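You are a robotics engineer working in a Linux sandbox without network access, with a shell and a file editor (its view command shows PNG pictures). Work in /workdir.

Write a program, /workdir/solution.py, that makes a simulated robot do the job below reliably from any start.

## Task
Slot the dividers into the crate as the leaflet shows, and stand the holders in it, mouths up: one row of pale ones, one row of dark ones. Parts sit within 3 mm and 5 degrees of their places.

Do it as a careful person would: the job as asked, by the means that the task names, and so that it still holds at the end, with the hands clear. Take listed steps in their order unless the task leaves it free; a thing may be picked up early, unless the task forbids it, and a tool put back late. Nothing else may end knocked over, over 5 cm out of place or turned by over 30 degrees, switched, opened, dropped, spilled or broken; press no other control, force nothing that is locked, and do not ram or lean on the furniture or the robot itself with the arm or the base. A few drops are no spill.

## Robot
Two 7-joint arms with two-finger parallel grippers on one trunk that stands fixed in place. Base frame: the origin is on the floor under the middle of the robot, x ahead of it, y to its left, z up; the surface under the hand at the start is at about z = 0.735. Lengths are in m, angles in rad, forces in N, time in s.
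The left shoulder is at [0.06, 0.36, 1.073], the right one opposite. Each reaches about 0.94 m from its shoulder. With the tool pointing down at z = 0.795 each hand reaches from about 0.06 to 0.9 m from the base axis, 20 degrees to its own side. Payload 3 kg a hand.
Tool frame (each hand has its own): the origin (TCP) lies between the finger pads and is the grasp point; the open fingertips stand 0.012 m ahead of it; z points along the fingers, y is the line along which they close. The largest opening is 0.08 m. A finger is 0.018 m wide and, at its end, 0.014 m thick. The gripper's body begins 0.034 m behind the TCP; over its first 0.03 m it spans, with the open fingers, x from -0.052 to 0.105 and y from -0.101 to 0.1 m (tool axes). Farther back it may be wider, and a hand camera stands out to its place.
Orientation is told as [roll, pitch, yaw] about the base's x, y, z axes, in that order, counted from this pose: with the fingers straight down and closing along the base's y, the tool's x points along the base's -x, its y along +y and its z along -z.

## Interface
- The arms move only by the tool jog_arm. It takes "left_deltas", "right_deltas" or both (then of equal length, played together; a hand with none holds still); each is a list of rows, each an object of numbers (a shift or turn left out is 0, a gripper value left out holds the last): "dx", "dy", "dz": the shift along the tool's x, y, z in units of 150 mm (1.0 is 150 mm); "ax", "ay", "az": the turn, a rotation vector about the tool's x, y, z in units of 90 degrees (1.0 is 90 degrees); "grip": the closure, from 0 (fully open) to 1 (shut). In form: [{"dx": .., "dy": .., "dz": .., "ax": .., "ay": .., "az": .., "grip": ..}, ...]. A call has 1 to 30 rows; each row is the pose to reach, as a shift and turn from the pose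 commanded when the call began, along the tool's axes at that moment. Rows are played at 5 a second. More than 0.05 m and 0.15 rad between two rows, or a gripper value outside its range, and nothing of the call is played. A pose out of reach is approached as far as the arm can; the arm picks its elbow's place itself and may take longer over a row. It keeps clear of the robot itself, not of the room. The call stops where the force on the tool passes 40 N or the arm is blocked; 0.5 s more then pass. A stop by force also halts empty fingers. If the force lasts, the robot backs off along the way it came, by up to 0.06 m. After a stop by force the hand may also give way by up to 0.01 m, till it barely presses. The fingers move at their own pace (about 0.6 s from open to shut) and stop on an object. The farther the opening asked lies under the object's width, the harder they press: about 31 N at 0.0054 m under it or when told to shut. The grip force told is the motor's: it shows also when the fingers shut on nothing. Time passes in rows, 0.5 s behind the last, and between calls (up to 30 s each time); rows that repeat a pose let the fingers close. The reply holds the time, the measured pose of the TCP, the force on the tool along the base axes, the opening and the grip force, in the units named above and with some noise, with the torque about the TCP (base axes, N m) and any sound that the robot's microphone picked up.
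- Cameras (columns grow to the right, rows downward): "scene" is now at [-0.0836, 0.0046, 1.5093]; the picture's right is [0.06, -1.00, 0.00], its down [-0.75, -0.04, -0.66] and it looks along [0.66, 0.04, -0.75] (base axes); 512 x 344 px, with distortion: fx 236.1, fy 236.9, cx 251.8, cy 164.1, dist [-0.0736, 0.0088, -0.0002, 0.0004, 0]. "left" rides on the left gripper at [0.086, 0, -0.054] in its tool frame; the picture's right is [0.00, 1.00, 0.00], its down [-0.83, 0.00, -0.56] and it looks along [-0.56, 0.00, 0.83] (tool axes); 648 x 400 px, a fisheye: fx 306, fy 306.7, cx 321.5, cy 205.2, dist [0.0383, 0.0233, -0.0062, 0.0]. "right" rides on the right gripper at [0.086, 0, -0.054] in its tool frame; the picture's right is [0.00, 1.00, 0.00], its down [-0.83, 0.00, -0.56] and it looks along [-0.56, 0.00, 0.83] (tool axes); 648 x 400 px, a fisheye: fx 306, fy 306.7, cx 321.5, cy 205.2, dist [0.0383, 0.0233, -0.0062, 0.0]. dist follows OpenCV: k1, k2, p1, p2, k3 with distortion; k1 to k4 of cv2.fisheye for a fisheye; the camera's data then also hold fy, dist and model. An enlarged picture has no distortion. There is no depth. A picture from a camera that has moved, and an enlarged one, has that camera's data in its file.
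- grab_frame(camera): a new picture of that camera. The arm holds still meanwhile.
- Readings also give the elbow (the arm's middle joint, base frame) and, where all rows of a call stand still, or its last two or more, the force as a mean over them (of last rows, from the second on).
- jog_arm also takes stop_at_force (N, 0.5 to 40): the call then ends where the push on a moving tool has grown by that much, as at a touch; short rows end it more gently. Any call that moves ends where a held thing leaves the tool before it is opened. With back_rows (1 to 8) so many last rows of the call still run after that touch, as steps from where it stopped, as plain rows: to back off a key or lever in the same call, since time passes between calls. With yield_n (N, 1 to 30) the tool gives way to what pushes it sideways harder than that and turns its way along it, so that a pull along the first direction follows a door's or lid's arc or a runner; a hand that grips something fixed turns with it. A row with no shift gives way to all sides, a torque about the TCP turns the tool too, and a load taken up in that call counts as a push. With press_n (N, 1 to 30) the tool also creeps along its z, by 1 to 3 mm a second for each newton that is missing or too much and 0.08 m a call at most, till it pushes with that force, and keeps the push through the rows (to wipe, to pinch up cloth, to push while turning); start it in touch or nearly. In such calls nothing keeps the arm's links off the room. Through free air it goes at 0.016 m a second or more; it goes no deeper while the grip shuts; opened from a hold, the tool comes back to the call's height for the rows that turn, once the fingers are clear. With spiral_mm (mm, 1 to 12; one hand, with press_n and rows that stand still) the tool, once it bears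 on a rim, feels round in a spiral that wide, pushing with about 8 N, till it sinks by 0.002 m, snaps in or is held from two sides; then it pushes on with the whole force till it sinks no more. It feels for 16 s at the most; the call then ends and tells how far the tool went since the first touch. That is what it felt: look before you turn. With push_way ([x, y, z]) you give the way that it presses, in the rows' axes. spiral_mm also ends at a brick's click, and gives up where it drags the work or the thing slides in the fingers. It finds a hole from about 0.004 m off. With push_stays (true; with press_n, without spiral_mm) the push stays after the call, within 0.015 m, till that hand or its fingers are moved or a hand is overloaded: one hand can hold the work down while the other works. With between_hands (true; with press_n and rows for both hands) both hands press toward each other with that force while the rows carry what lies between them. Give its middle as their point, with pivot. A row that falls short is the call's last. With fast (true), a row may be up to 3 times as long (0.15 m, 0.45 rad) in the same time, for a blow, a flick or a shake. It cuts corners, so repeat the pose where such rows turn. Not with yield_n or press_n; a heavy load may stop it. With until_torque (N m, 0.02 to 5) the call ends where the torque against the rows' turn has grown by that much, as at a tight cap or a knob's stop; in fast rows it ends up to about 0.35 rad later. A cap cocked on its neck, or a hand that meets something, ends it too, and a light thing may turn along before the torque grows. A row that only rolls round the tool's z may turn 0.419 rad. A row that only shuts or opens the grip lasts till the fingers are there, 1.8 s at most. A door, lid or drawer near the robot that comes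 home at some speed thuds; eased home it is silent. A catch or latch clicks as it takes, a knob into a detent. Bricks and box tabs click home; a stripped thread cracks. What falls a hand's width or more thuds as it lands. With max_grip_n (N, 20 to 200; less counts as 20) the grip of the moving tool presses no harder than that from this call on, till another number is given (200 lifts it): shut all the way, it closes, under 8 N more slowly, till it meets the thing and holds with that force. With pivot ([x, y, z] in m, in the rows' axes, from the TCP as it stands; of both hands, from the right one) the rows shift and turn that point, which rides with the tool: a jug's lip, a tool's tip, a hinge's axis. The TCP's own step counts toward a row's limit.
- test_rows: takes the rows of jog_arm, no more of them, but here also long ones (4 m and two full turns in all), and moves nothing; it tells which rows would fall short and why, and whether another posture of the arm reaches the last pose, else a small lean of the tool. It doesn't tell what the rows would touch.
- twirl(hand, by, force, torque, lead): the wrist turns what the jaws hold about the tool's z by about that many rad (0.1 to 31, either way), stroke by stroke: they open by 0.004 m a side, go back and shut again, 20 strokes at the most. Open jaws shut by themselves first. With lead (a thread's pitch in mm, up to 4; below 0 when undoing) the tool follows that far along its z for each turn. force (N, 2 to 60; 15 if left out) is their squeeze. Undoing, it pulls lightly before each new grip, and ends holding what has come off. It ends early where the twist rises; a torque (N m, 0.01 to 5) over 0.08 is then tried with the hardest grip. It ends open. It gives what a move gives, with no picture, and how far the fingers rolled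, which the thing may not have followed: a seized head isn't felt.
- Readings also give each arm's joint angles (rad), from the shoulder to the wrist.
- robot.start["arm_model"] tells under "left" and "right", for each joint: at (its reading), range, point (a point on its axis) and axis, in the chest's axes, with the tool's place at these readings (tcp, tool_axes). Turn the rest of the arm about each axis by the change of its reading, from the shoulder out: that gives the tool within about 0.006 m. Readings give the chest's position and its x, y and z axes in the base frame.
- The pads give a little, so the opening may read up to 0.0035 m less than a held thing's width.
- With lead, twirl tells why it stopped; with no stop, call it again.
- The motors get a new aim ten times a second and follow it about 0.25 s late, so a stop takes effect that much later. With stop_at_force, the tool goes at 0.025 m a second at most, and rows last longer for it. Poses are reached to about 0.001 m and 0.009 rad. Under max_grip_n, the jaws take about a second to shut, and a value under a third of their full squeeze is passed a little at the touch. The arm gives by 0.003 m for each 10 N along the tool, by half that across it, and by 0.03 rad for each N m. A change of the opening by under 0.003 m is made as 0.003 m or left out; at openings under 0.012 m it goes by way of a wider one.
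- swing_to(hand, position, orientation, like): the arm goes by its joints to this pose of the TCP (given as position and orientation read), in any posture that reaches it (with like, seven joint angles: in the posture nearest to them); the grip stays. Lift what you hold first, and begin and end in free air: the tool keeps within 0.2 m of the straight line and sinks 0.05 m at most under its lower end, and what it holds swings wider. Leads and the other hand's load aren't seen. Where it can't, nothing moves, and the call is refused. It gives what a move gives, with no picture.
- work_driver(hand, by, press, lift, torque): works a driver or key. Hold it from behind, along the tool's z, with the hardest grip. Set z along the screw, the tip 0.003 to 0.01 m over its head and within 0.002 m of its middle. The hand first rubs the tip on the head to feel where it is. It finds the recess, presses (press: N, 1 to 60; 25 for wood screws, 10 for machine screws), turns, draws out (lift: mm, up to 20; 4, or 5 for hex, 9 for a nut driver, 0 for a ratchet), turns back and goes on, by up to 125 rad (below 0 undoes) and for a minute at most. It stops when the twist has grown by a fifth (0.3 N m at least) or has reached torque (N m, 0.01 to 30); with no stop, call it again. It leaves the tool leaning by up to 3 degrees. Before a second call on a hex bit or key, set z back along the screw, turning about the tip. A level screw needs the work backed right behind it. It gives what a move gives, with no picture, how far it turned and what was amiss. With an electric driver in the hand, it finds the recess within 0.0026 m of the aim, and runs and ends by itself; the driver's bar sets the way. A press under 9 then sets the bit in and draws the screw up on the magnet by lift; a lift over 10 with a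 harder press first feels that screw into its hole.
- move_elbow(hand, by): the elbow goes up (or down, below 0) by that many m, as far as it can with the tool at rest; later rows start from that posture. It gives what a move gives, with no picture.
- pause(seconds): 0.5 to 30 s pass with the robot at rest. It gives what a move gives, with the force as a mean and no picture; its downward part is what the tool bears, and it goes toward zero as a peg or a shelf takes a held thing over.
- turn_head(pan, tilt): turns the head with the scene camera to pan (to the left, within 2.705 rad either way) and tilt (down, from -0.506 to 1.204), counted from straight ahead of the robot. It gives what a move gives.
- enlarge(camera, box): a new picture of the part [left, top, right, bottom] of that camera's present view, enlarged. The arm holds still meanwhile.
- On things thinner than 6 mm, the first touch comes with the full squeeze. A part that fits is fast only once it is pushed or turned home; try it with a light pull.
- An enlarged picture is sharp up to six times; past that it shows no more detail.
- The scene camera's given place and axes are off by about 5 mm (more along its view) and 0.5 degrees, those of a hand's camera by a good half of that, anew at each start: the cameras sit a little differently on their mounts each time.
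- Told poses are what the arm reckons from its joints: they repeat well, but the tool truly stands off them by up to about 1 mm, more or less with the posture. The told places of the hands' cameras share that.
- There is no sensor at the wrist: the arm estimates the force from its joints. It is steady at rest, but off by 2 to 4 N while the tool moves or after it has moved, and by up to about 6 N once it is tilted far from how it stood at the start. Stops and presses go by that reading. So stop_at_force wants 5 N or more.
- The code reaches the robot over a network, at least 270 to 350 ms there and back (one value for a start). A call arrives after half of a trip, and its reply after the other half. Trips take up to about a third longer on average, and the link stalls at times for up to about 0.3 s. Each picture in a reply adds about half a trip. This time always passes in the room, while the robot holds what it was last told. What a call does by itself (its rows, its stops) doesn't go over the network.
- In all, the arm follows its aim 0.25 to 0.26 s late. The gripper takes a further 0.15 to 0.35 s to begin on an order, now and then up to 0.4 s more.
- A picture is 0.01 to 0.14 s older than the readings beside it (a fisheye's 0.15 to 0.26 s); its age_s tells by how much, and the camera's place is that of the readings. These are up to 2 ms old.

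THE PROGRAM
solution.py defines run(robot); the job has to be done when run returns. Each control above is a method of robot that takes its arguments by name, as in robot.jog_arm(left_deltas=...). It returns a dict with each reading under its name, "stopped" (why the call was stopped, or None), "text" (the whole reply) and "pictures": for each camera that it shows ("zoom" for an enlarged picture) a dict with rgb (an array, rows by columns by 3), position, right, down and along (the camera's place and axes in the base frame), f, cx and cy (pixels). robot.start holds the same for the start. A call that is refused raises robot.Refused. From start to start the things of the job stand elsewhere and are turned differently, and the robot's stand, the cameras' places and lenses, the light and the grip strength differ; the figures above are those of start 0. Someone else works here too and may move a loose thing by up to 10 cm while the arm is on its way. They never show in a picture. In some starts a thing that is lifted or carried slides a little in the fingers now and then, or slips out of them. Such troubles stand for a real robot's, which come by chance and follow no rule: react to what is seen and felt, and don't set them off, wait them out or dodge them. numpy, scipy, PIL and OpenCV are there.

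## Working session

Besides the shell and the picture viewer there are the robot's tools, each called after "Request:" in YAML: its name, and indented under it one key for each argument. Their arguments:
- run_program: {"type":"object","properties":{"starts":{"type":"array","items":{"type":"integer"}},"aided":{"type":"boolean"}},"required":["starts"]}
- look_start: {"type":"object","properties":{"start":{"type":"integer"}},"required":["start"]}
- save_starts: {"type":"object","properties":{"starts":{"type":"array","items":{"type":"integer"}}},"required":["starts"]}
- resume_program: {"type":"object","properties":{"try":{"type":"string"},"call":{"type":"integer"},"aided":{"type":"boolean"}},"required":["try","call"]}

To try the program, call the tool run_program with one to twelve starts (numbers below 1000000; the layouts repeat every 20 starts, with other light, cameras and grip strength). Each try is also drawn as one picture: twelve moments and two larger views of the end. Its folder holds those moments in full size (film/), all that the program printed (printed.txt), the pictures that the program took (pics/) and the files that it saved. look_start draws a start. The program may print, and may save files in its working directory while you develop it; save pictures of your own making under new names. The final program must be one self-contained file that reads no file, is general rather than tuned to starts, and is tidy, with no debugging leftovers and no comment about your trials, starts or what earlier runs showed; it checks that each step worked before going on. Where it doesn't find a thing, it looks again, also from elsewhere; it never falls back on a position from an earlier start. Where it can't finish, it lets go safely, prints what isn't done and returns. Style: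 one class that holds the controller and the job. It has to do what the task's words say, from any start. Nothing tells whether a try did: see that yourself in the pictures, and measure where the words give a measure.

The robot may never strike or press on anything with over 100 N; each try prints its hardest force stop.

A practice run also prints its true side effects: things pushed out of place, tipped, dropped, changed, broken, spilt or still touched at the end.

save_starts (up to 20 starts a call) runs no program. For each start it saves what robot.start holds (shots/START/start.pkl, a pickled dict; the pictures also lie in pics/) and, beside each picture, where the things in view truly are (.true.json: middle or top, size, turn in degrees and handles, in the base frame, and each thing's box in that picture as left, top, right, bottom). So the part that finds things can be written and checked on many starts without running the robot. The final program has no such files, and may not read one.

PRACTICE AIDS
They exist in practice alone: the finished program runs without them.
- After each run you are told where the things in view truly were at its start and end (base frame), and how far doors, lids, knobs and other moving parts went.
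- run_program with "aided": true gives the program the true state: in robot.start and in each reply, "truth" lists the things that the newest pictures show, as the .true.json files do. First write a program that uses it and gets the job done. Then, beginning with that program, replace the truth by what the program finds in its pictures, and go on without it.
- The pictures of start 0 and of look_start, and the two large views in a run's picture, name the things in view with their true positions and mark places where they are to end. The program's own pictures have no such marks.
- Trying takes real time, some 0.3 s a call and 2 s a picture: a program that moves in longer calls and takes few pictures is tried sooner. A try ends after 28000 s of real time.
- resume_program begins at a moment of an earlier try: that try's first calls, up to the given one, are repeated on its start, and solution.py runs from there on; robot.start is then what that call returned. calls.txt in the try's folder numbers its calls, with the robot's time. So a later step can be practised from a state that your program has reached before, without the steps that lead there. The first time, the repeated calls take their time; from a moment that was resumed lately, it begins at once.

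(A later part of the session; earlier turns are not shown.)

```bash
cd /workdir && wc -l src/*.py && cat src/a_geom.py
```

```text
  304 src/a_geom.py
  309 src/b_vision.py
  920 src/c_job.py
   53 src/z_harness.py
 1586 total
"""Slots the dividers into the crate and stands the holders in it.

Things are found by matching their outlines in the pictures, and measured by fitting wire
models to the pictures' edges. Poses are 4 x 4 matrices in the base frame; lengths are in m.
"""
from functools import lru_cache
from itertools import product
from types import SimpleNamespace as Record

import cv2
import numpy as np
from scipy.spatial.transform import Rotation

TABLE = 0.735
CRATE_X, CRATE_Y, CRATE_H = 0.161, 0.085, 0.070      # half length, half width, height
CRATE_WALL, CRATE_FLOOR = 0.012, 0.008
PITCH, SLOT = 0.076, 0.007                           # spacing of the cells, width of a groove
LONG, SHORT, BOARD_T, BOARD_H = 0.305, 0.153, 0.006, 0.058
RACK_FLOOR = 0.008
MOUTH, FOOT, HOLDER_H = 0.0347, 0.0289, 0.1175       # a holder's half widths and its height
HOLDER_WALL, RIM_SAG = 0.005, 0.0056
TAPER = (MOUTH - FOOT) / HOLDER_H
LEAFLET_X, LEAFLET_Y, LEAFLET_H = 0.21, 0.096, 0.265
MAX_OPENING = 0.08
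TOOL_DOWN = np.diag([-1.0, 1.0, -1.0])
UP = np.array([0.0, 0.0, 1.0])
NO_SOLIDS = np.zeros((0, 8, 3))


# ---------------------------------------------------------------------------------- geometry

def frame(position=(0, 0, 0), axes=np.eye(3)):
    pose = np.eye(4)
    pose[:3, :3], pose[:3, 3] = axes, position
    return pose


def turn(vector):
    return cv2.Rodrigues(np.array(vector, float))[0]


def upright(x, y, z, yaw=0.0):
    return frame((x, y, z), turn((0, 0, yaw)))


def turned(x, y, z):
    return frame(axes=turn((x, y, z)))


def twist(values):
    """The pose of three shifts and a rotation vector."""
    return frame(values[:3], turn(values[3:]))


def untwist(pose):
    return np.r_[pose[:3, 3], Rotation.from_matrix(pose[:3, :3]).as_rotvec()]


def inverse(pose):
    return frame(-pose[:3, :3].T @ pose[:3, 3], pose[:3, :3].T)


def carry(pose, points):
    return np.asarray(points, float) @ pose[:3, :3].T + pose[:3, 3]


def heading(pose):
    return np.arctan2(pose[1, 0], pose[0, 0])


def lean(pose):
    return np.arccos(np.clip(pose[2, 2], -1, 1))


def wrap(angle, period=2 * np.pi):
    return (angle + period / 2) % period - period / 2


def block(x, y, z, x_top=None, y_top=None):
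    """The eight corners of a box, or of a prism whose top differs from its bottom."""
    levels = ((x, y, z[0]), (x_top or x, y_top or y, z[1]))
    return np.array([(xs[i], ys[j], level) for xs, ys, level in levels
                     for i in (0, 1) for j in (0, 1)], float)


def faces(solids):
    """Outward normals and offsets of the six faces of each eight-cornered solid."""
    quads = solids[:, [[0, 1, 3, 2], [4, 5, 7, 6], [0, 1, 5, 4],
                       [2, 3, 7, 6], [0, 2, 6, 4], [1, 3, 7, 5]]]
    normals = np.cross(quads[:, :, 2] - quads[:, :, 0], quads[:, :, 3] - quads[:, :, 1])
    normals /= np.linalg.norm(normals, axis=-1, keepdims=True)
    middles = quads.mean(2)
    outward = ((middles - solids.mean(1)[:, None]) * normals).sum(-1)
    normals *= np.sign(outward)[..., None]
    return normals, (normals * middles).sum(-1)


def hidden(points, eye, solids, slack=0.0004):
    """Which points have a solid between them and the eye."""
    result = np.zeros(len(points), bool)
    if not len(solids) or not len(points):
        return result
    rays = eye - points
    for normals, offsets in zip(*faces(solids)):
        room = (offsets - slack)[:, None] - normals @ points.T
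        rate = normals @ rays.T
        reach = room / np.where(np.abs(rate) < 1e-9, 1e-9, rate)
        enter = np.where(rate <= -1e-9, reach, 0).max(0)
        leave = np.where(rate > -1e-9, reach, 1).min(0)
        result |= np.maximum(enter, 0) < np.minimum(leave, 1)
    return result


def distances(points, solids):
    """For each point a lower bound of how far it stays outside the solids, 0.2 at the most."""
    near = ((solids.min(1) < points.max(0) + 0.1) & (solids.max(1) > points.min(0) - 0.1)).all(1)
    result = np.full(len(points), 0.2)
    for normals, offsets in zip(*faces(solids[near])):
        result = np.minimum(result, (normals @ points.T - offsets[:, None]).max(0))
    return result


def skin(solids, step):
    """Points all over the faces of the solids."""
    points = []
    for corners in solids:
        counts = [int(np.linalg.norm(corners[k] - corners[0]) / step) + 2 for k in (4, 2, 1)]
        grid = np.stack(np.meshgrid(*[np.linspace(0, 1, n) for n in counts]), -1).reshape(-1, 3)
        grid = grid[((grid == 0) | (grid == 1)).any(1)]
        bits = np.array([(k >> 2 & 1, k >> 1 & 1, k & 1) for k in range(8)])
        points.append(np.where(bits, grid[:, None], 1 - grid[:, None]).prod(-1) @ corners)
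    return np.vstack(points)


# ------------------------------------------------------------------------------- wire models

def wire_model(lines, solids, hull, step):
    """Samples polylines, given as (corners, is part of the top outline), every `step`."""
    points, ways, spans, top = [], [], [], []
    for corners, is_top in lines:
        corners = np.array(corners, float)
        for a, b in zip(corners[:-1], corners[1:]):
            length = np.linalg.norm(b - a)
            count = max(1, round(length / step))
            points += [a + (b - a) * (k + 0.5) / count for k in range(count)]
            ways += [(b - a) / length] * count
            spans += [length / count] * count
            top += [is_top] * count
    solids, hull = (np.reshape(boxes, (-1, 8, 3)) for boxes in (solids, hull))
    return Record(points=np.array(points), ways=np.array(ways), spans=np.array(spans),
                  top=np.array(top), solids=solids, hull=hull)


def turned_copies(lines, solids, count):
    """The lines and solids, repeated evenly round the z axis."""
    turns = [upright(0, 0, 0, 2 * np.pi * k / count) for k in range(count)]
    return ([(carry(t, corners), top) for t in turns for corners, top in lines],
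            [carry(t, solid) for t in turns for solid in solids])


def crate_model():
    """Origin under the middle, x along the length."""
    x, y, h, floor = CRATE_X, CRATE_Y, CRATE_H, CRATE_FLOOR
    xi, yi, gap = x - CRATE_WALL, y - CRATE_WALL, SLOT / 2 + 0.002
    lines = [([(-x, y, h), (x, y, h), (x, -y, h)], True),
             ([(-x, y, 0), (x, y, 0), (x, -y, 0)], False)]
    lines += [([(x, s * y, 0), (x, s * y, h)], False) for s in (-1, 1)]
    stops = [-xi - gap, -PITCH, 0, PITCH, xi + gap]
    for z in (floor, h):
        lines += [([(a + gap, yi, z), (b - gap, yi, z)], z == h) for a, b in zip(stops, stops[1:])]
        lines += [([(xi, s * gap, z), (xi, s * yi, z)], z == h) for s in (-1, 1)]
    for side in (-SLOT / 2, SLOT / 2):
        lines += [([(g + side, yi, floor + 0.004), (g + side, yi, h - 0.004)], False)
                  for g in stops[1:-1]]
        lines.append(([(xi, side, floor + 0.004), (xi, side, h - 0.004)], False))
    solids = [block((-x, x), (yi, y), (0, h)), block((xi, x), (-y, y), (0, h)),
              block((0, x), (-y, y), (0, floor)),
              block((x, x + 0.014), (-0.048, 0.048), (h - 0.024, h - 0.008))]
    lines, solids = turned_copies(lines, solids, 2)
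    return wire_model(lines, solids, solids, 0.004)


def divider_model(length, slots, slots_up):
    """Origin under the middle, x along the length."""
    x, y, h, gap, bevel = length / 2, BOARD_T / 2, BOARD_H, 0.0033, 0.002
    cut, whole, inner = (h, 0, h - bevel) if slots_up else (0, h, bevel)
    stops = [-x - gap, *slots, x + gap]
    teeth = [(a + gap, b - gap) for a, b in zip(stops, stops[1:])]
    sides = [g + s * gap for g in slots for s in (-1, 1)]
    lines = [([(x, s * y, bevel), (x, s * y, h)], False) for s in (-1, 1)]
    lines.append(([(-x, y, whole), (x, y, whole)], not slots_up))
    lines += [([(a + bevel, y, cut), (b - bevel, y, cut)], slots_up) for a, b in teeth]
    lines += [([(side, y, h / 2), (side, y, inner)], False) for side in sides]
    crossings = [(x, h), (x, bevel)] + [(side, z) for side in sides[1::2] for z in (inner, h / 2)]
    lines += [([(at, t, z) for t in np.linspace(-0.0022, 0.0022, 5)], z == h) for at, z in crossings]
    lines, _ = turned_copies(lines, [], 2)
    solids = [block((-x, x), (-y, y), sorted((whole, h / 2)))]
    solids += [block(tooth, (-y, y), sorted((h / 2 + 0.01 * (whole - cut), inner))) for tooth in teeth]
    solids += [block((a + bevel, b - bevel), (-y, y), (0, h)) for a, b in teeth]
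    return wire_model(lines, solids, [block((-x, x), (-y, y), (0, h))], 0.003)


def half_width(z):
    """Half the outer width of a holder at this height over its foot."""
    return FOOT + TAPER * z


def holder_model():
    """Origin under the middle of the foot, a wall facing along each of x and y."""
    h, low, flat = HOLDER_H, HOLDER_H - RIM_SAG, 0.013
    lines = [([(FOOT, FOOT, 0), (MOUTH, MOUTH, h)], False),
             ([(-FOOT, FOOT, 0), (-0.015, FOOT, 0)], False),
             ([(0.015, FOOT, 0), (FOOT, FOOT, 0)], False),
             ([(-0.012, half_width(0.008), 0.008), (0.012, half_width(0.008), 0.008)], False)]
    for inset in (0, HOLDER_WALL):
        a, b = MOUTH - inset, half_width(low) - inset
        lines.append(([(-a, a, h), (-flat, b, low), (flat, b, low), (a, a, h)], True))
    w = half_width(low)
    solids = [block((-FOOT, FOOT), (FOOT - HOLDER_WALL, FOOT), (0, low),
                    (-w, w), (w - HOLDER_WALL, w))]
    for s in (-1, 1):
        solids.append(block((s * flat, s * w), (w - HOLDER_WALL, w), (low, h),
                            (s * (MOUTH - 0.003), s * MOUTH), (MOUTH - HOLDER_WALL, MOUTH)))
    lines, solids = turned_copies(lines, solids, 4)
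    solids.append(block((-FOOT, FOOT), (-FOOT, FOOT), (0.008, 0.014)))
    hull = [block((-FOOT, FOOT), (-FOOT, FOOT), (0, h), (-MOUTH, MOUTH), (-MOUTH, MOUTH))]
    return wire_model(lines, solids, hull, 0.003)


def leaflet_model():
    """A tent card: origin under its middle, x along the ridge, the printed side toward -y."""
    x, y, h, ridge = LEAFLET_X, LEAFLET_Y, LEAFLET_H, 0.04
    lines = [([(-x, ridge, h), (x, ridge, h)], True), ([(-x, -y, 0), (x, -y, 0)], True)]
    lines += [([(s * x, -y, 0), (s * x, ridge, h)], False) for s in (-1, 1)]
    solids = [block((-x, x), (-y, y), (0, h), (-x, x), (ridge - 0.001, ridge + 0.001))]
    return wire_model(lines, solids, solids, 0.008)


def rack_model(post):
    """A divider's share of its rack, in the divider's frame; `post` is where the posts stand."""
    solids = [block((-post - 0.022, post + 0.022), (-0.025, 0.025), (-RACK_FLOOR, 0))]
    solids += [block((x - 0.012, x + 0.012), (y - 0.0055, y + 0.0055), (0, 0.022))
               for x in (-post, post) for y in (-0.0095, 0.0095)]
    return wire_model([], solids, solids, 1)


def pad_model(side):
    """The outline of a finger's dark pad as the hand's camera sees it; origin on its face."""
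    x, inner, outer, tip, root = 0.0096, side * 0.0035, side * 0.0087, 0.0082, -0.0058
    corners = [(x, inner, tip), (x, outer, tip), (x, outer, root), (-x, outer, root), (-x, inner, root)]
    return wire_model([(corners, False)], [], [], 0.002)


def hand_solids(opening):
    """Fingers, body, camera and wrist in the tool frame."""
    solids = [block((-0.032, 0.032), (-0.103, 0.103), (-0.110, -0.035)),
              block((-0.053, -0.030), (-0.020, 0.020), (-0.080, -0.036)),
              block((0.068, 0.106), (-0.018, 0.018), (-0.080, -0.036)),
              block((-0.060, 0.075), (-0.100, 0.100), (-0.260, -0.105))]
    for s in (-1, 1):
        pad = (s * opening / 2, s * (opening / 2 + 0.014))
        root = (s * (opening / 2 + 0.008), s * (opening / 2 + 0.027))
        solids += [block((-0.0095, 0.0095), pad, (-0.010, 0.012)),
                   block((-0.011, 0.011), root, (-0.035, -0.010), None, pad)]
    return np.array(solids)


@lru_cache(None)
def hand_skin(opening):
    solids = hand_solids(opening)
    return np.vstack([skin(solids[:4], 0.015), skin(solids[4:], 0.006)])


def beam(a, b, radius):
    """A square bar from a to b, long enough to cover round ends."""
    way = (b - a) / np.linalg.norm(b - a)
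    side = np.cross(way, np.eye(3)[np.abs(way).argmin()])
    side /= np.linalg.norm(side)
    reach = (-radius, np.linalg.norm(b - a) + radius)
    return carry(frame(a, np.c_[side, np.cross(way, side), way]),
                 block((-radius, radius), (-radius, radius), reach))


def middle(model):
    return model.hull.reshape(-1, 3).mean(0)


def joined(model, part, pose):
    """The model with a part fixed to it."""
    return Record(points=np.vstack([model.points, carry(pose, part.points)]),
                  ways=np.vstack([model.ways, part.ways @ pose[:3, :3].T]),
                  spans=np.r_[model.spans, part.spans], top=np.r_[model.top, part.top],
                  solids=np.vstack([model.solids, carry(pose, part.solids)]),
                  hull=np.vstack([model.hull, carry(pose, part.hull)]))


MODELS = {"crate": crate_model(), "leaflet": leaflet_model(),
          "long": divider_model(LONG, (-PITCH, 0, PITCH), True), "long rack": rack_model(0.110),
          "short": divider_model(SHORT, (0,), False), "short rack": rack_model(0.045),
          "pale": holder_model(), "dark": holder_model()}
PADS = {side: pad_model(side) for side in (-1, 1)}
TABLE_TOP = block((0.1, 1.3), (-1, 1), (TABLE - 0.2, TABLE - 0.004))
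```

```bash
cd /workdir && cat src/b_vision.py
```

```text
# ------------------------------------------------------------------------------------ vision

def make_view(camera, picture, error):
    """A picture ready for measuring. `error` holds the camera's mounting error as a twist."""
    image = cv2.GaussianBlur(picture["rgb"].astype(np.float32), (0, 0), 0.8)
    image *= 100 / max(np.median(image), 20)
    told = frame(picture["position"], np.c_[picture["right"], picture["down"], picture["along"]])
    told[:3, :3] = Rotation.from_matrix(told[:3, :3]).as_matrix()
    lit = np.ones(image.shape[:2], np.uint8)
    if picture.get("model") == "fisheye":
        rows, columns = np.indices(lit.shape)
        lit[np.hypot(columns - picture["cx"], rows - picture["cy"]) > 1.1 * picture["f"]] = 0
    lit[:3], lit[-3:], lit[:, :3], lit[:, -3:] = 0, 0, 0, 0
    return Record(camera=camera, lens=picture, told=told, error=error, image=image, lit=lit,
                  du=cv2.Scharr(image, -1, 1, 0) / 32, dv=cv2.Scharr(image, -1, 0, 1) / 32,
                  hands=NO_SOLIDS, tool=None, opening=None)


def eye_pose(view):
    return view.told @ twist(view.error)


def project(view, points):
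    """The pixels at which points of the base frame show."""
    lens = view.lens
    x, y, z = np.moveaxis(carry(inverse(eye_pose(view)), points), -1, 0)
    if lens.get("model") == "fisheye":
        radius = np.hypot(x, y) + 1e-12
        angle = np.minimum(np.arctan2(radius, z), 1.5)
        scale = angle * np.polyval([*lens["dist"][::-1], 1], angle ** 2) / radius
        u, v = x * scale, y * scale
    else:
        z = np.maximum(z, 1e-3)
        u, v = np.clip(x / z, -9, 9), np.clip(y / z, -9, 9)
        if lens.get("model") == "radial":
            k1, k2, p1, p2, k3 = lens["dist"]
            r2 = u * u + v * v
            gain = 1 + r2 * (k1 + r2 * (k2 + r2 * k3))
            u, v = (u * gain + 2 * p1 * u * v + p2 * (r2 + 2 * u * u),
                    v * gain + 2 * p2 * u * v + p1 * (r2 + 2 * v * v))
    return np.stack([u * lens["f"] + lens["cx"], v * lens.get("fy", lens["f"]) + lens["cy"]], -1)


def sample(image, pixels, method=cv2.INTER_LINEAR):
    flat = pixels.astype(np.float32).reshape(-1, 2)
    grid = np.pad(flat, ((0, 256 - len(flat) % 256), (0, 0))).reshape(-1, 256, 2)
    values = cv2.remap(image, grid, None, method).reshape(-1, *image.shape[2:])
    return values[:len(flat)].reshape(pixels.shape[:-1] + image.shape[2:])


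def in_sight(view, points, solids):
    """Which of the points lie in the picture with neither a solid nor a hand before them."""
    eye = eye_pose(view)[:3, 3]
    seen = sample(view.lit, project(view, points), cv2.INTER_NEAREST) > 0
    seen[seen] = ~hidden(points[seen], eye, view.hands, -0.002)
    seen[seen] = ~hidden(points[seen], eye, solids)
    return seen


def hulls(things):
    return np.vstack([NO_SOLIDS, *(carry(thing.pose, thing.model.hull) for thing in things)])


def match_edges(view, model, pose, others, reach):
    """Pairs the model's visible points with picture edges at most `reach` pixels across."""
    points = carry(pose, model.points)
    index = np.flatnonzero(in_sight(view, points, np.vstack([carry(pose, model.solids), others])))
    if not len(index):
        return None
    points = points[index]
    pixels = project(view, points)
    along = project(view, points + 0.001 * model.ways[index] @ pose[:3, :3].T) - pixels
    length = np.linalg.norm(along, axis=1) + 1e-9
    along /= length[:, None]
    across = along[:, ::-1] * (1, -1)
    steps = np.arange(-reach - 0.5, reach + 0.75, 0.5)
    grid = pixels[:, None] + steps[:, None] * across[:, None]
    du, dv = (sum(sample(d, grid + k * along[:, None]) for k in (-1, 0, 1)) / 3
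              for d in (view.du, view.dv))
    normal, tangent = (np.linalg.norm(du * w[:, :1, None] + dv * w[:, 1:, None], axis=-1)
                       for w in (across, along))
    before, here, after = normal[:, :-2], normal[:, 1:-1], normal[:, 2:]
    clean = np.maximum(here - 1.5 * tangent[:, 1:-1], 0) * ((here >= before) & (here > after))
    strength = clean ** 2 / (clean ** 2 + 3.0 ** 2)
    best = (strength * clean ** 0.25 * np.exp(-(steps[1:-1] / reach) ** 2)).argmax(1)
    pick = np.arange(len(best)), best
    bend = np.minimum(before[pick] + after[pick] - 2 * here[pick], -1e-6)
    offset = steps[1:-1][best] + np.clip(0.25 * (before[pick] - after[pick]) / bend, -0.5, 0.5)
    scale = view.lens["f"] / np.linalg.norm(points - view.told[:3, 3], axis=1)
    return Record(index=index, across=across, target=(pixels * across).sum(1) + offset,
                  offset=offset, strength=strength[pick], scale=scale,
                  share=np.minimum(1, 1000 * length * np.minimum(1 / scale, model.spans[index] / 2)))


def fit_edges(scenes, spread, reaches=(6, 4, 3, 2, 2), start=None):
    """Adjusts values so that models lie on the pictures' edges.

    `scenes(values)` lists (view, model, pose, hiding solids); `spread` tells how far from zero
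    each value is expected to lie. Returns the values and their remaining standard errors.
    """
    spread = np.array(spread, float)
    values = np.zeros(len(spread)) if start is None else np.array(start, float)
    hessian = np.diag(spread ** -2)
    for reach in reaches:
        matches = [match_edges(*scene, reach) for scene in scenes(values)]
        found = [m for m in matches if m]
        if not found:
            break

        def misses(trial):
            return np.concatenate([
                (project(view, carry(pose, model.points[m.index])) * m.across).sum(1) - m.target
                for (view, model, pose, _), m in zip(scenes(trial), matches) if m])

        miss = misses(values)
        slopes = np.stack([(misses(values + 1e-5 * axis) - miss) / 1e-5
                           for axis in np.eye(len(values))], 1)
        noise = np.concatenate([np.hypot(0.6, 0.0004 * m.scale) for m in found])
        trust = np.concatenate([m.strength * m.share for m in found]) / noise ** 2 / 4
        change = np.zeros(len(values))
        for width in (reach / 2, reach / 3, reach / 4, reach / 4):
            weight = trust / (1 + ((miss + slopes @ change) / np.maximum(width, noise)) ** 2) ** 2
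            hessian = slopes.T @ (weight[:, None] * slopes) + np.diag(spread ** -2)
            change = -np.linalg.solve(hessian, slopes.T @ (weight * miss) + values / spread ** 2)
        values = values + change
    return values, np.sqrt(np.diag(np.linalg.inv(hessian)))


def agreement(scenes):
    """The share of the visible model edges that the pictures show, and how many are visible."""
    hits = total = 0.0
    for scene in scenes:
        m = match_edges(*scene, 2.5)
        if m:
            tolerance = np.hypot(1.0, 0.0005 * m.scale)
            hits += (m.share * m.strength * np.exp(-(m.offset / tolerance) ** 2 / 2)).sum()
            total += m.share.sum()
    return hits / (total + 5), total


def fit_pose(views, model, pose, others, spread, reaches=(6, 4, 3, 2, 2), pivot=np.eye(4)):
    """Refines a pose; `spread` gives the leeway of its twist about `pivot`, in the pivot's axes.

    Where the first picture is a hand's, those of other cameras may be off against it a little.
    """
    free = np.flatnonzero(spread)
    back = inverse(pivot)
    first = views[0].camera
    guests = sorted({view.camera for view in views} - {first}) if first != "scene" else []

    def moved(values):
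        full = np.zeros(6)
        full[free] = values[:len(free)]
        return pose @ pivot @ twist(full) @ back

    def scenes(values):
        shifts = dict(zip(guests, values[len(free):].reshape(-1, 3)))
        return [(view, model, frame(shifts.get(view.camera, 0)) @ moved(values), others)
                for view in views]

    values, errors = fit_edges(scenes, [*np.array(spread)[free], *[0.0008] * 3 * len(guests)], reaches)
    score, count = agreement(scenes(values))
    return Record(pose=moved(values), score=score, count=count, errors=errors[:len(free)])


def edge_map(view, blur):
    """The picture's edge directions as blurred doubled-angle unit vectors."""
    slope = view.du + 1j * view.dv
    field = view.lit * (slope ** 2).sum(-1) / ((np.abs(slope) ** 2).sum(-1) + 3.0 ** 2)
    return cv2.GaussianBlur(np.dstack([field.real, field.imag]).astype(np.float32), (0, 0), blur)


def scan(view, model, poses, chosen, blur):
    """Rough scores of many poses: how well the chosen model points lie along picture edges."""
    field = edge_map(view, blur)
    ends = np.stack([model.points[chosen], model.points[chosen] + 0.001 * model.ways[chosen]])
    scores = []
    for batch in np.array_split(poses, len(poses) // 2000 + 1):
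        a, b = (project(view, p @ batch[:, :3, :3].transpose(0, 2, 1) + batch[:, None, :3, 3])
                for p in ends)
        way = (b - a) @ (1, 1j)
        scores.append(-(sample(field, a) @ (1, -1j) * way ** 2 / (np.abs(way) ** 2 + 1e-3)).real.mean(1))
    return np.concatenate(scores)


def edge_field(views, xs, ys, z):
    """Edge directions of the pictures laid onto a level plane, as doubled-angle unit vectors."""
    plane = np.stack([*np.meshgrid(xs, ys), np.full((len(ys), len(xs)), z)], -1)
    total, cover = np.zeros(plane.shape[:2], np.complex64), np.zeros(plane.shape[:2], np.float32)
    for view in views:
        pixels = project(view, plane)
        image = cv2.GaussianBlur(sample(view.image, pixels), (0, 0), 0.6)
        lit = cv2.erode(sample(view.lit, pixels, cv2.INTER_NEAREST), np.ones((3, 3)))
        slope = (cv2.Scharr(image, -1, 1, 0) + 1j * cv2.Scharr(image, -1, 0, 1)) / 32
        total += lit * (slope ** 2).sum(-1) / ((np.abs(slope) ** 2).sum(-1) + 4.0 ** 2)
        cover += lit
    return total / np.maximum(cover, 1)


def search(views, points, ways, region, yaws, count, step=0.0015, apart=0.03):
    """The best places (score, x, y, yaw) for an outline whose points have fixed heights."""
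    margin = int(np.linalg.norm(points[:, :2], axis=1).max() / step) + 2
    xs, ys = (np.arange(a - margin * step, b + margin * step, step) for a, b in region)
    levels = np.round((points[:, 2] - points[:, 2].max()) / 0.005)
    fields = {level: edge_field(views, xs, ys, points[levels == level, 2].mean())
              for level in np.unique(levels)}
    shape = len(ys) - 2 * margin, len(xs) - 2 * margin
    best, best_yaw = np.full(shape, -1, np.float32), np.zeros(shape, np.float32)
    for yaw in yaws:
        spot = (points[:, 0] + 1j * points[:, 1]) * np.exp(1j * yaw) / step + margin * (1 + 1j)
        way = -np.exp(2j * (np.arctan2(ways[:, 1], ways[:, 0]) + yaw))
        score = np.zeros(shape, np.float32)
        for level, field in fields.items():
            stencil = np.zeros((2 * margin + 1, 2 * margin + 1), np.complex64)
            on = levels == level
            np.add.at(stencil, (np.rint(spot[on].imag).astype(int),
                                np.rint(spot[on].real).astype(int)), way[on])
            score += cv2.matchTemplate(*(np.dstack([a.real, a.imag]).astype(np.float32)
                                         for a in (field, stencil)), cv2.TM_CCORR)
        better = score > best
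        best[better], best_yaw[better] = score[better], yaw
    places = []
    for _ in range(count):
        row, column = np.unravel_index(best.argmax(), shape)
        places.append((best[row, column] / len(points), xs[column + margin], ys[row + margin],
                       best_yaw[row, column]))
        cv2.circle(best, (int(column), int(row)), int(apart / step), -1, -1)
    return [place for place in places if place[0] > 0]


def edge_volume(views, points, solids):
    """For each point in space a quadratic form: how well the pictures show an edge through it
    that runs in a given direction. Inside the solids every direction counts against."""
    forms, cover = np.zeros((len(points), 3, 3), np.float32), np.zeros(len(points), np.float32)
    depth = distances(points, np.vstack([solids, [TABLE_TOP]]))
    for view in views:
        index = np.flatnonzero(depth > 0.002)
        index = index[in_sight(view, points[index], solids)]
        pixels = project(view, points[index])
        ways = np.stack([(project(view, points[index] + 0.001 * axis) - pixels) @ (1, 1j)
                         for axis in np.eye(3)], 1)
        ways /= np.linalg.norm(ways, axis=1, keepdims=True) / np.sqrt(2)
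        blur = 0.0025 * view.lens["f"] / np.linalg.norm(points.mean(0) - view.told[:3, 3])
        edges = sample(edge_map(view, blur), pixels) @ (1, -1j)
        forms[index] -= (edges[:, None, None] * ways[:, :, None] * ways[:, None]).real
        cover[index] += 1
    forms /= np.maximum(cover, len(views) / 2)[:, None, None]
    forms[depth < -0.002] = -0.3 * np.eye(3)
    return forms


def tumbles(model):
    """Orientations that cover all the ways in which a fallen part may lie."""
    size = np.ptp(model.hull[0], axis=0)
    count = int(4 * np.pi * (size.max() / 0.022) ** 2)
    heights = np.linspace(-1, 1, count)
    if size[2] > size[0]:
        base, rolls = np.eye(3), np.arange(0, 90, 15)
    else:
        base, rolls = turn((0, -np.pi / 2, 0)), np.arange(0, 180, 15)
        heights = heights[(heights >= 0) & (heights < 0.14 / size[0])]
    return [turn((0, 0, 2.39996 * k)) @ turn((0, np.arccos(height), 0)) @ turn((0, 0, roll)) @ base
            for k, height in enumerate(heights) for roll in np.radians(rolls)]


def search_space(views, model, centre, solids, count, span=0.17, step=0.005):
    """The best rough poses, in any orientation, of a part that lies near `centre`."""
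    offsets = model.points - middle(model)
    margin = int(np.linalg.norm(offsets, axis=1).max() / step) + 1
    corner = np.array([centre[0] - span, centre[1] - span, TABLE + 0.003])
    inner = np.array([2 * span / step, 2 * span / step, 0.165 / step], int)
    cells = np.indices(inner + 2 * margin).reshape(3, -1).T - margin
    wanted = (cells[:, 2] >= -1) & (cells[:, 2] * step < 0.22)
    forms = np.zeros((len(cells), 9), np.float32)
    forms[cells[:, 2] < -1] = -0.3 * np.eye(3).ravel()
    forms[wanted] = edge_volume(views, corner + step * cells[wanted], solids).reshape(-1, 9)
    forms = np.ascontiguousarray(forms.T)
    spaced = np.diff(np.cumsum(model.spans) // 0.009, prepend=0) > 0
    points, offsets, axis = model.points[spaced], offsets[spaced], np.abs(model.ways[spaced]).argmax(1)
    found = []
    for axes in tumbles(model):
        eyes = [(view.told[:3, 3] - (*centre[:2], TABLE)) @ axes + middle(model) for view in views[:3]]
        shown = np.mean([~hidden(points, eye, model.solids) for eye in eyes], 0) > 0.5
        volumes = np.einsum("ik,jk->kij", axes, axes).reshape(3, 9).astype(np.float32) @ forms
        volumes = volumes.reshape(3, *(inner + 2 * margin))
        score = np.zeros(inner, np.float32)
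        for k, (x, y, z) in zip(axis[shown], np.rint(offsets[shown] @ axes.T / step).astype(int) + margin):
            score += volumes[k, x:x + inner[0], y:y + inner[1], z:z + inner[2]]
        spot = corner + step * np.array(np.unravel_index(score.argmax(), inner))
        found.append((score.max() / (shown.sum() + 10), frame(spot - axes @ middle(model), axes)))
    poses, boxes = [], np.ones((1, 8, 3))
    for _, pose in sorted(found, key=lambda pair: -pair[0]):
        box = carry(pose, model.hull[0])
        if np.linalg.norm(boxes[:, :, None] - box, axis=-1).min(1).max(1).min() > 0.012:
            poses.append(pose)
            boxes = np.vstack([boxes, [box]])
        if len(poses) == count:
            break
    return poses


def tone(views, points, solids):
    """The median colour at these points; a picture's median brightness counts as 100."""
    colours = [sample(view.image, project(view, points))[in_sight(view, points, solids)]
               for view in views]
    colours = np.vstack(colours)
    return np.median(colours, 0) if len(colours) else np.zeros(3)
```

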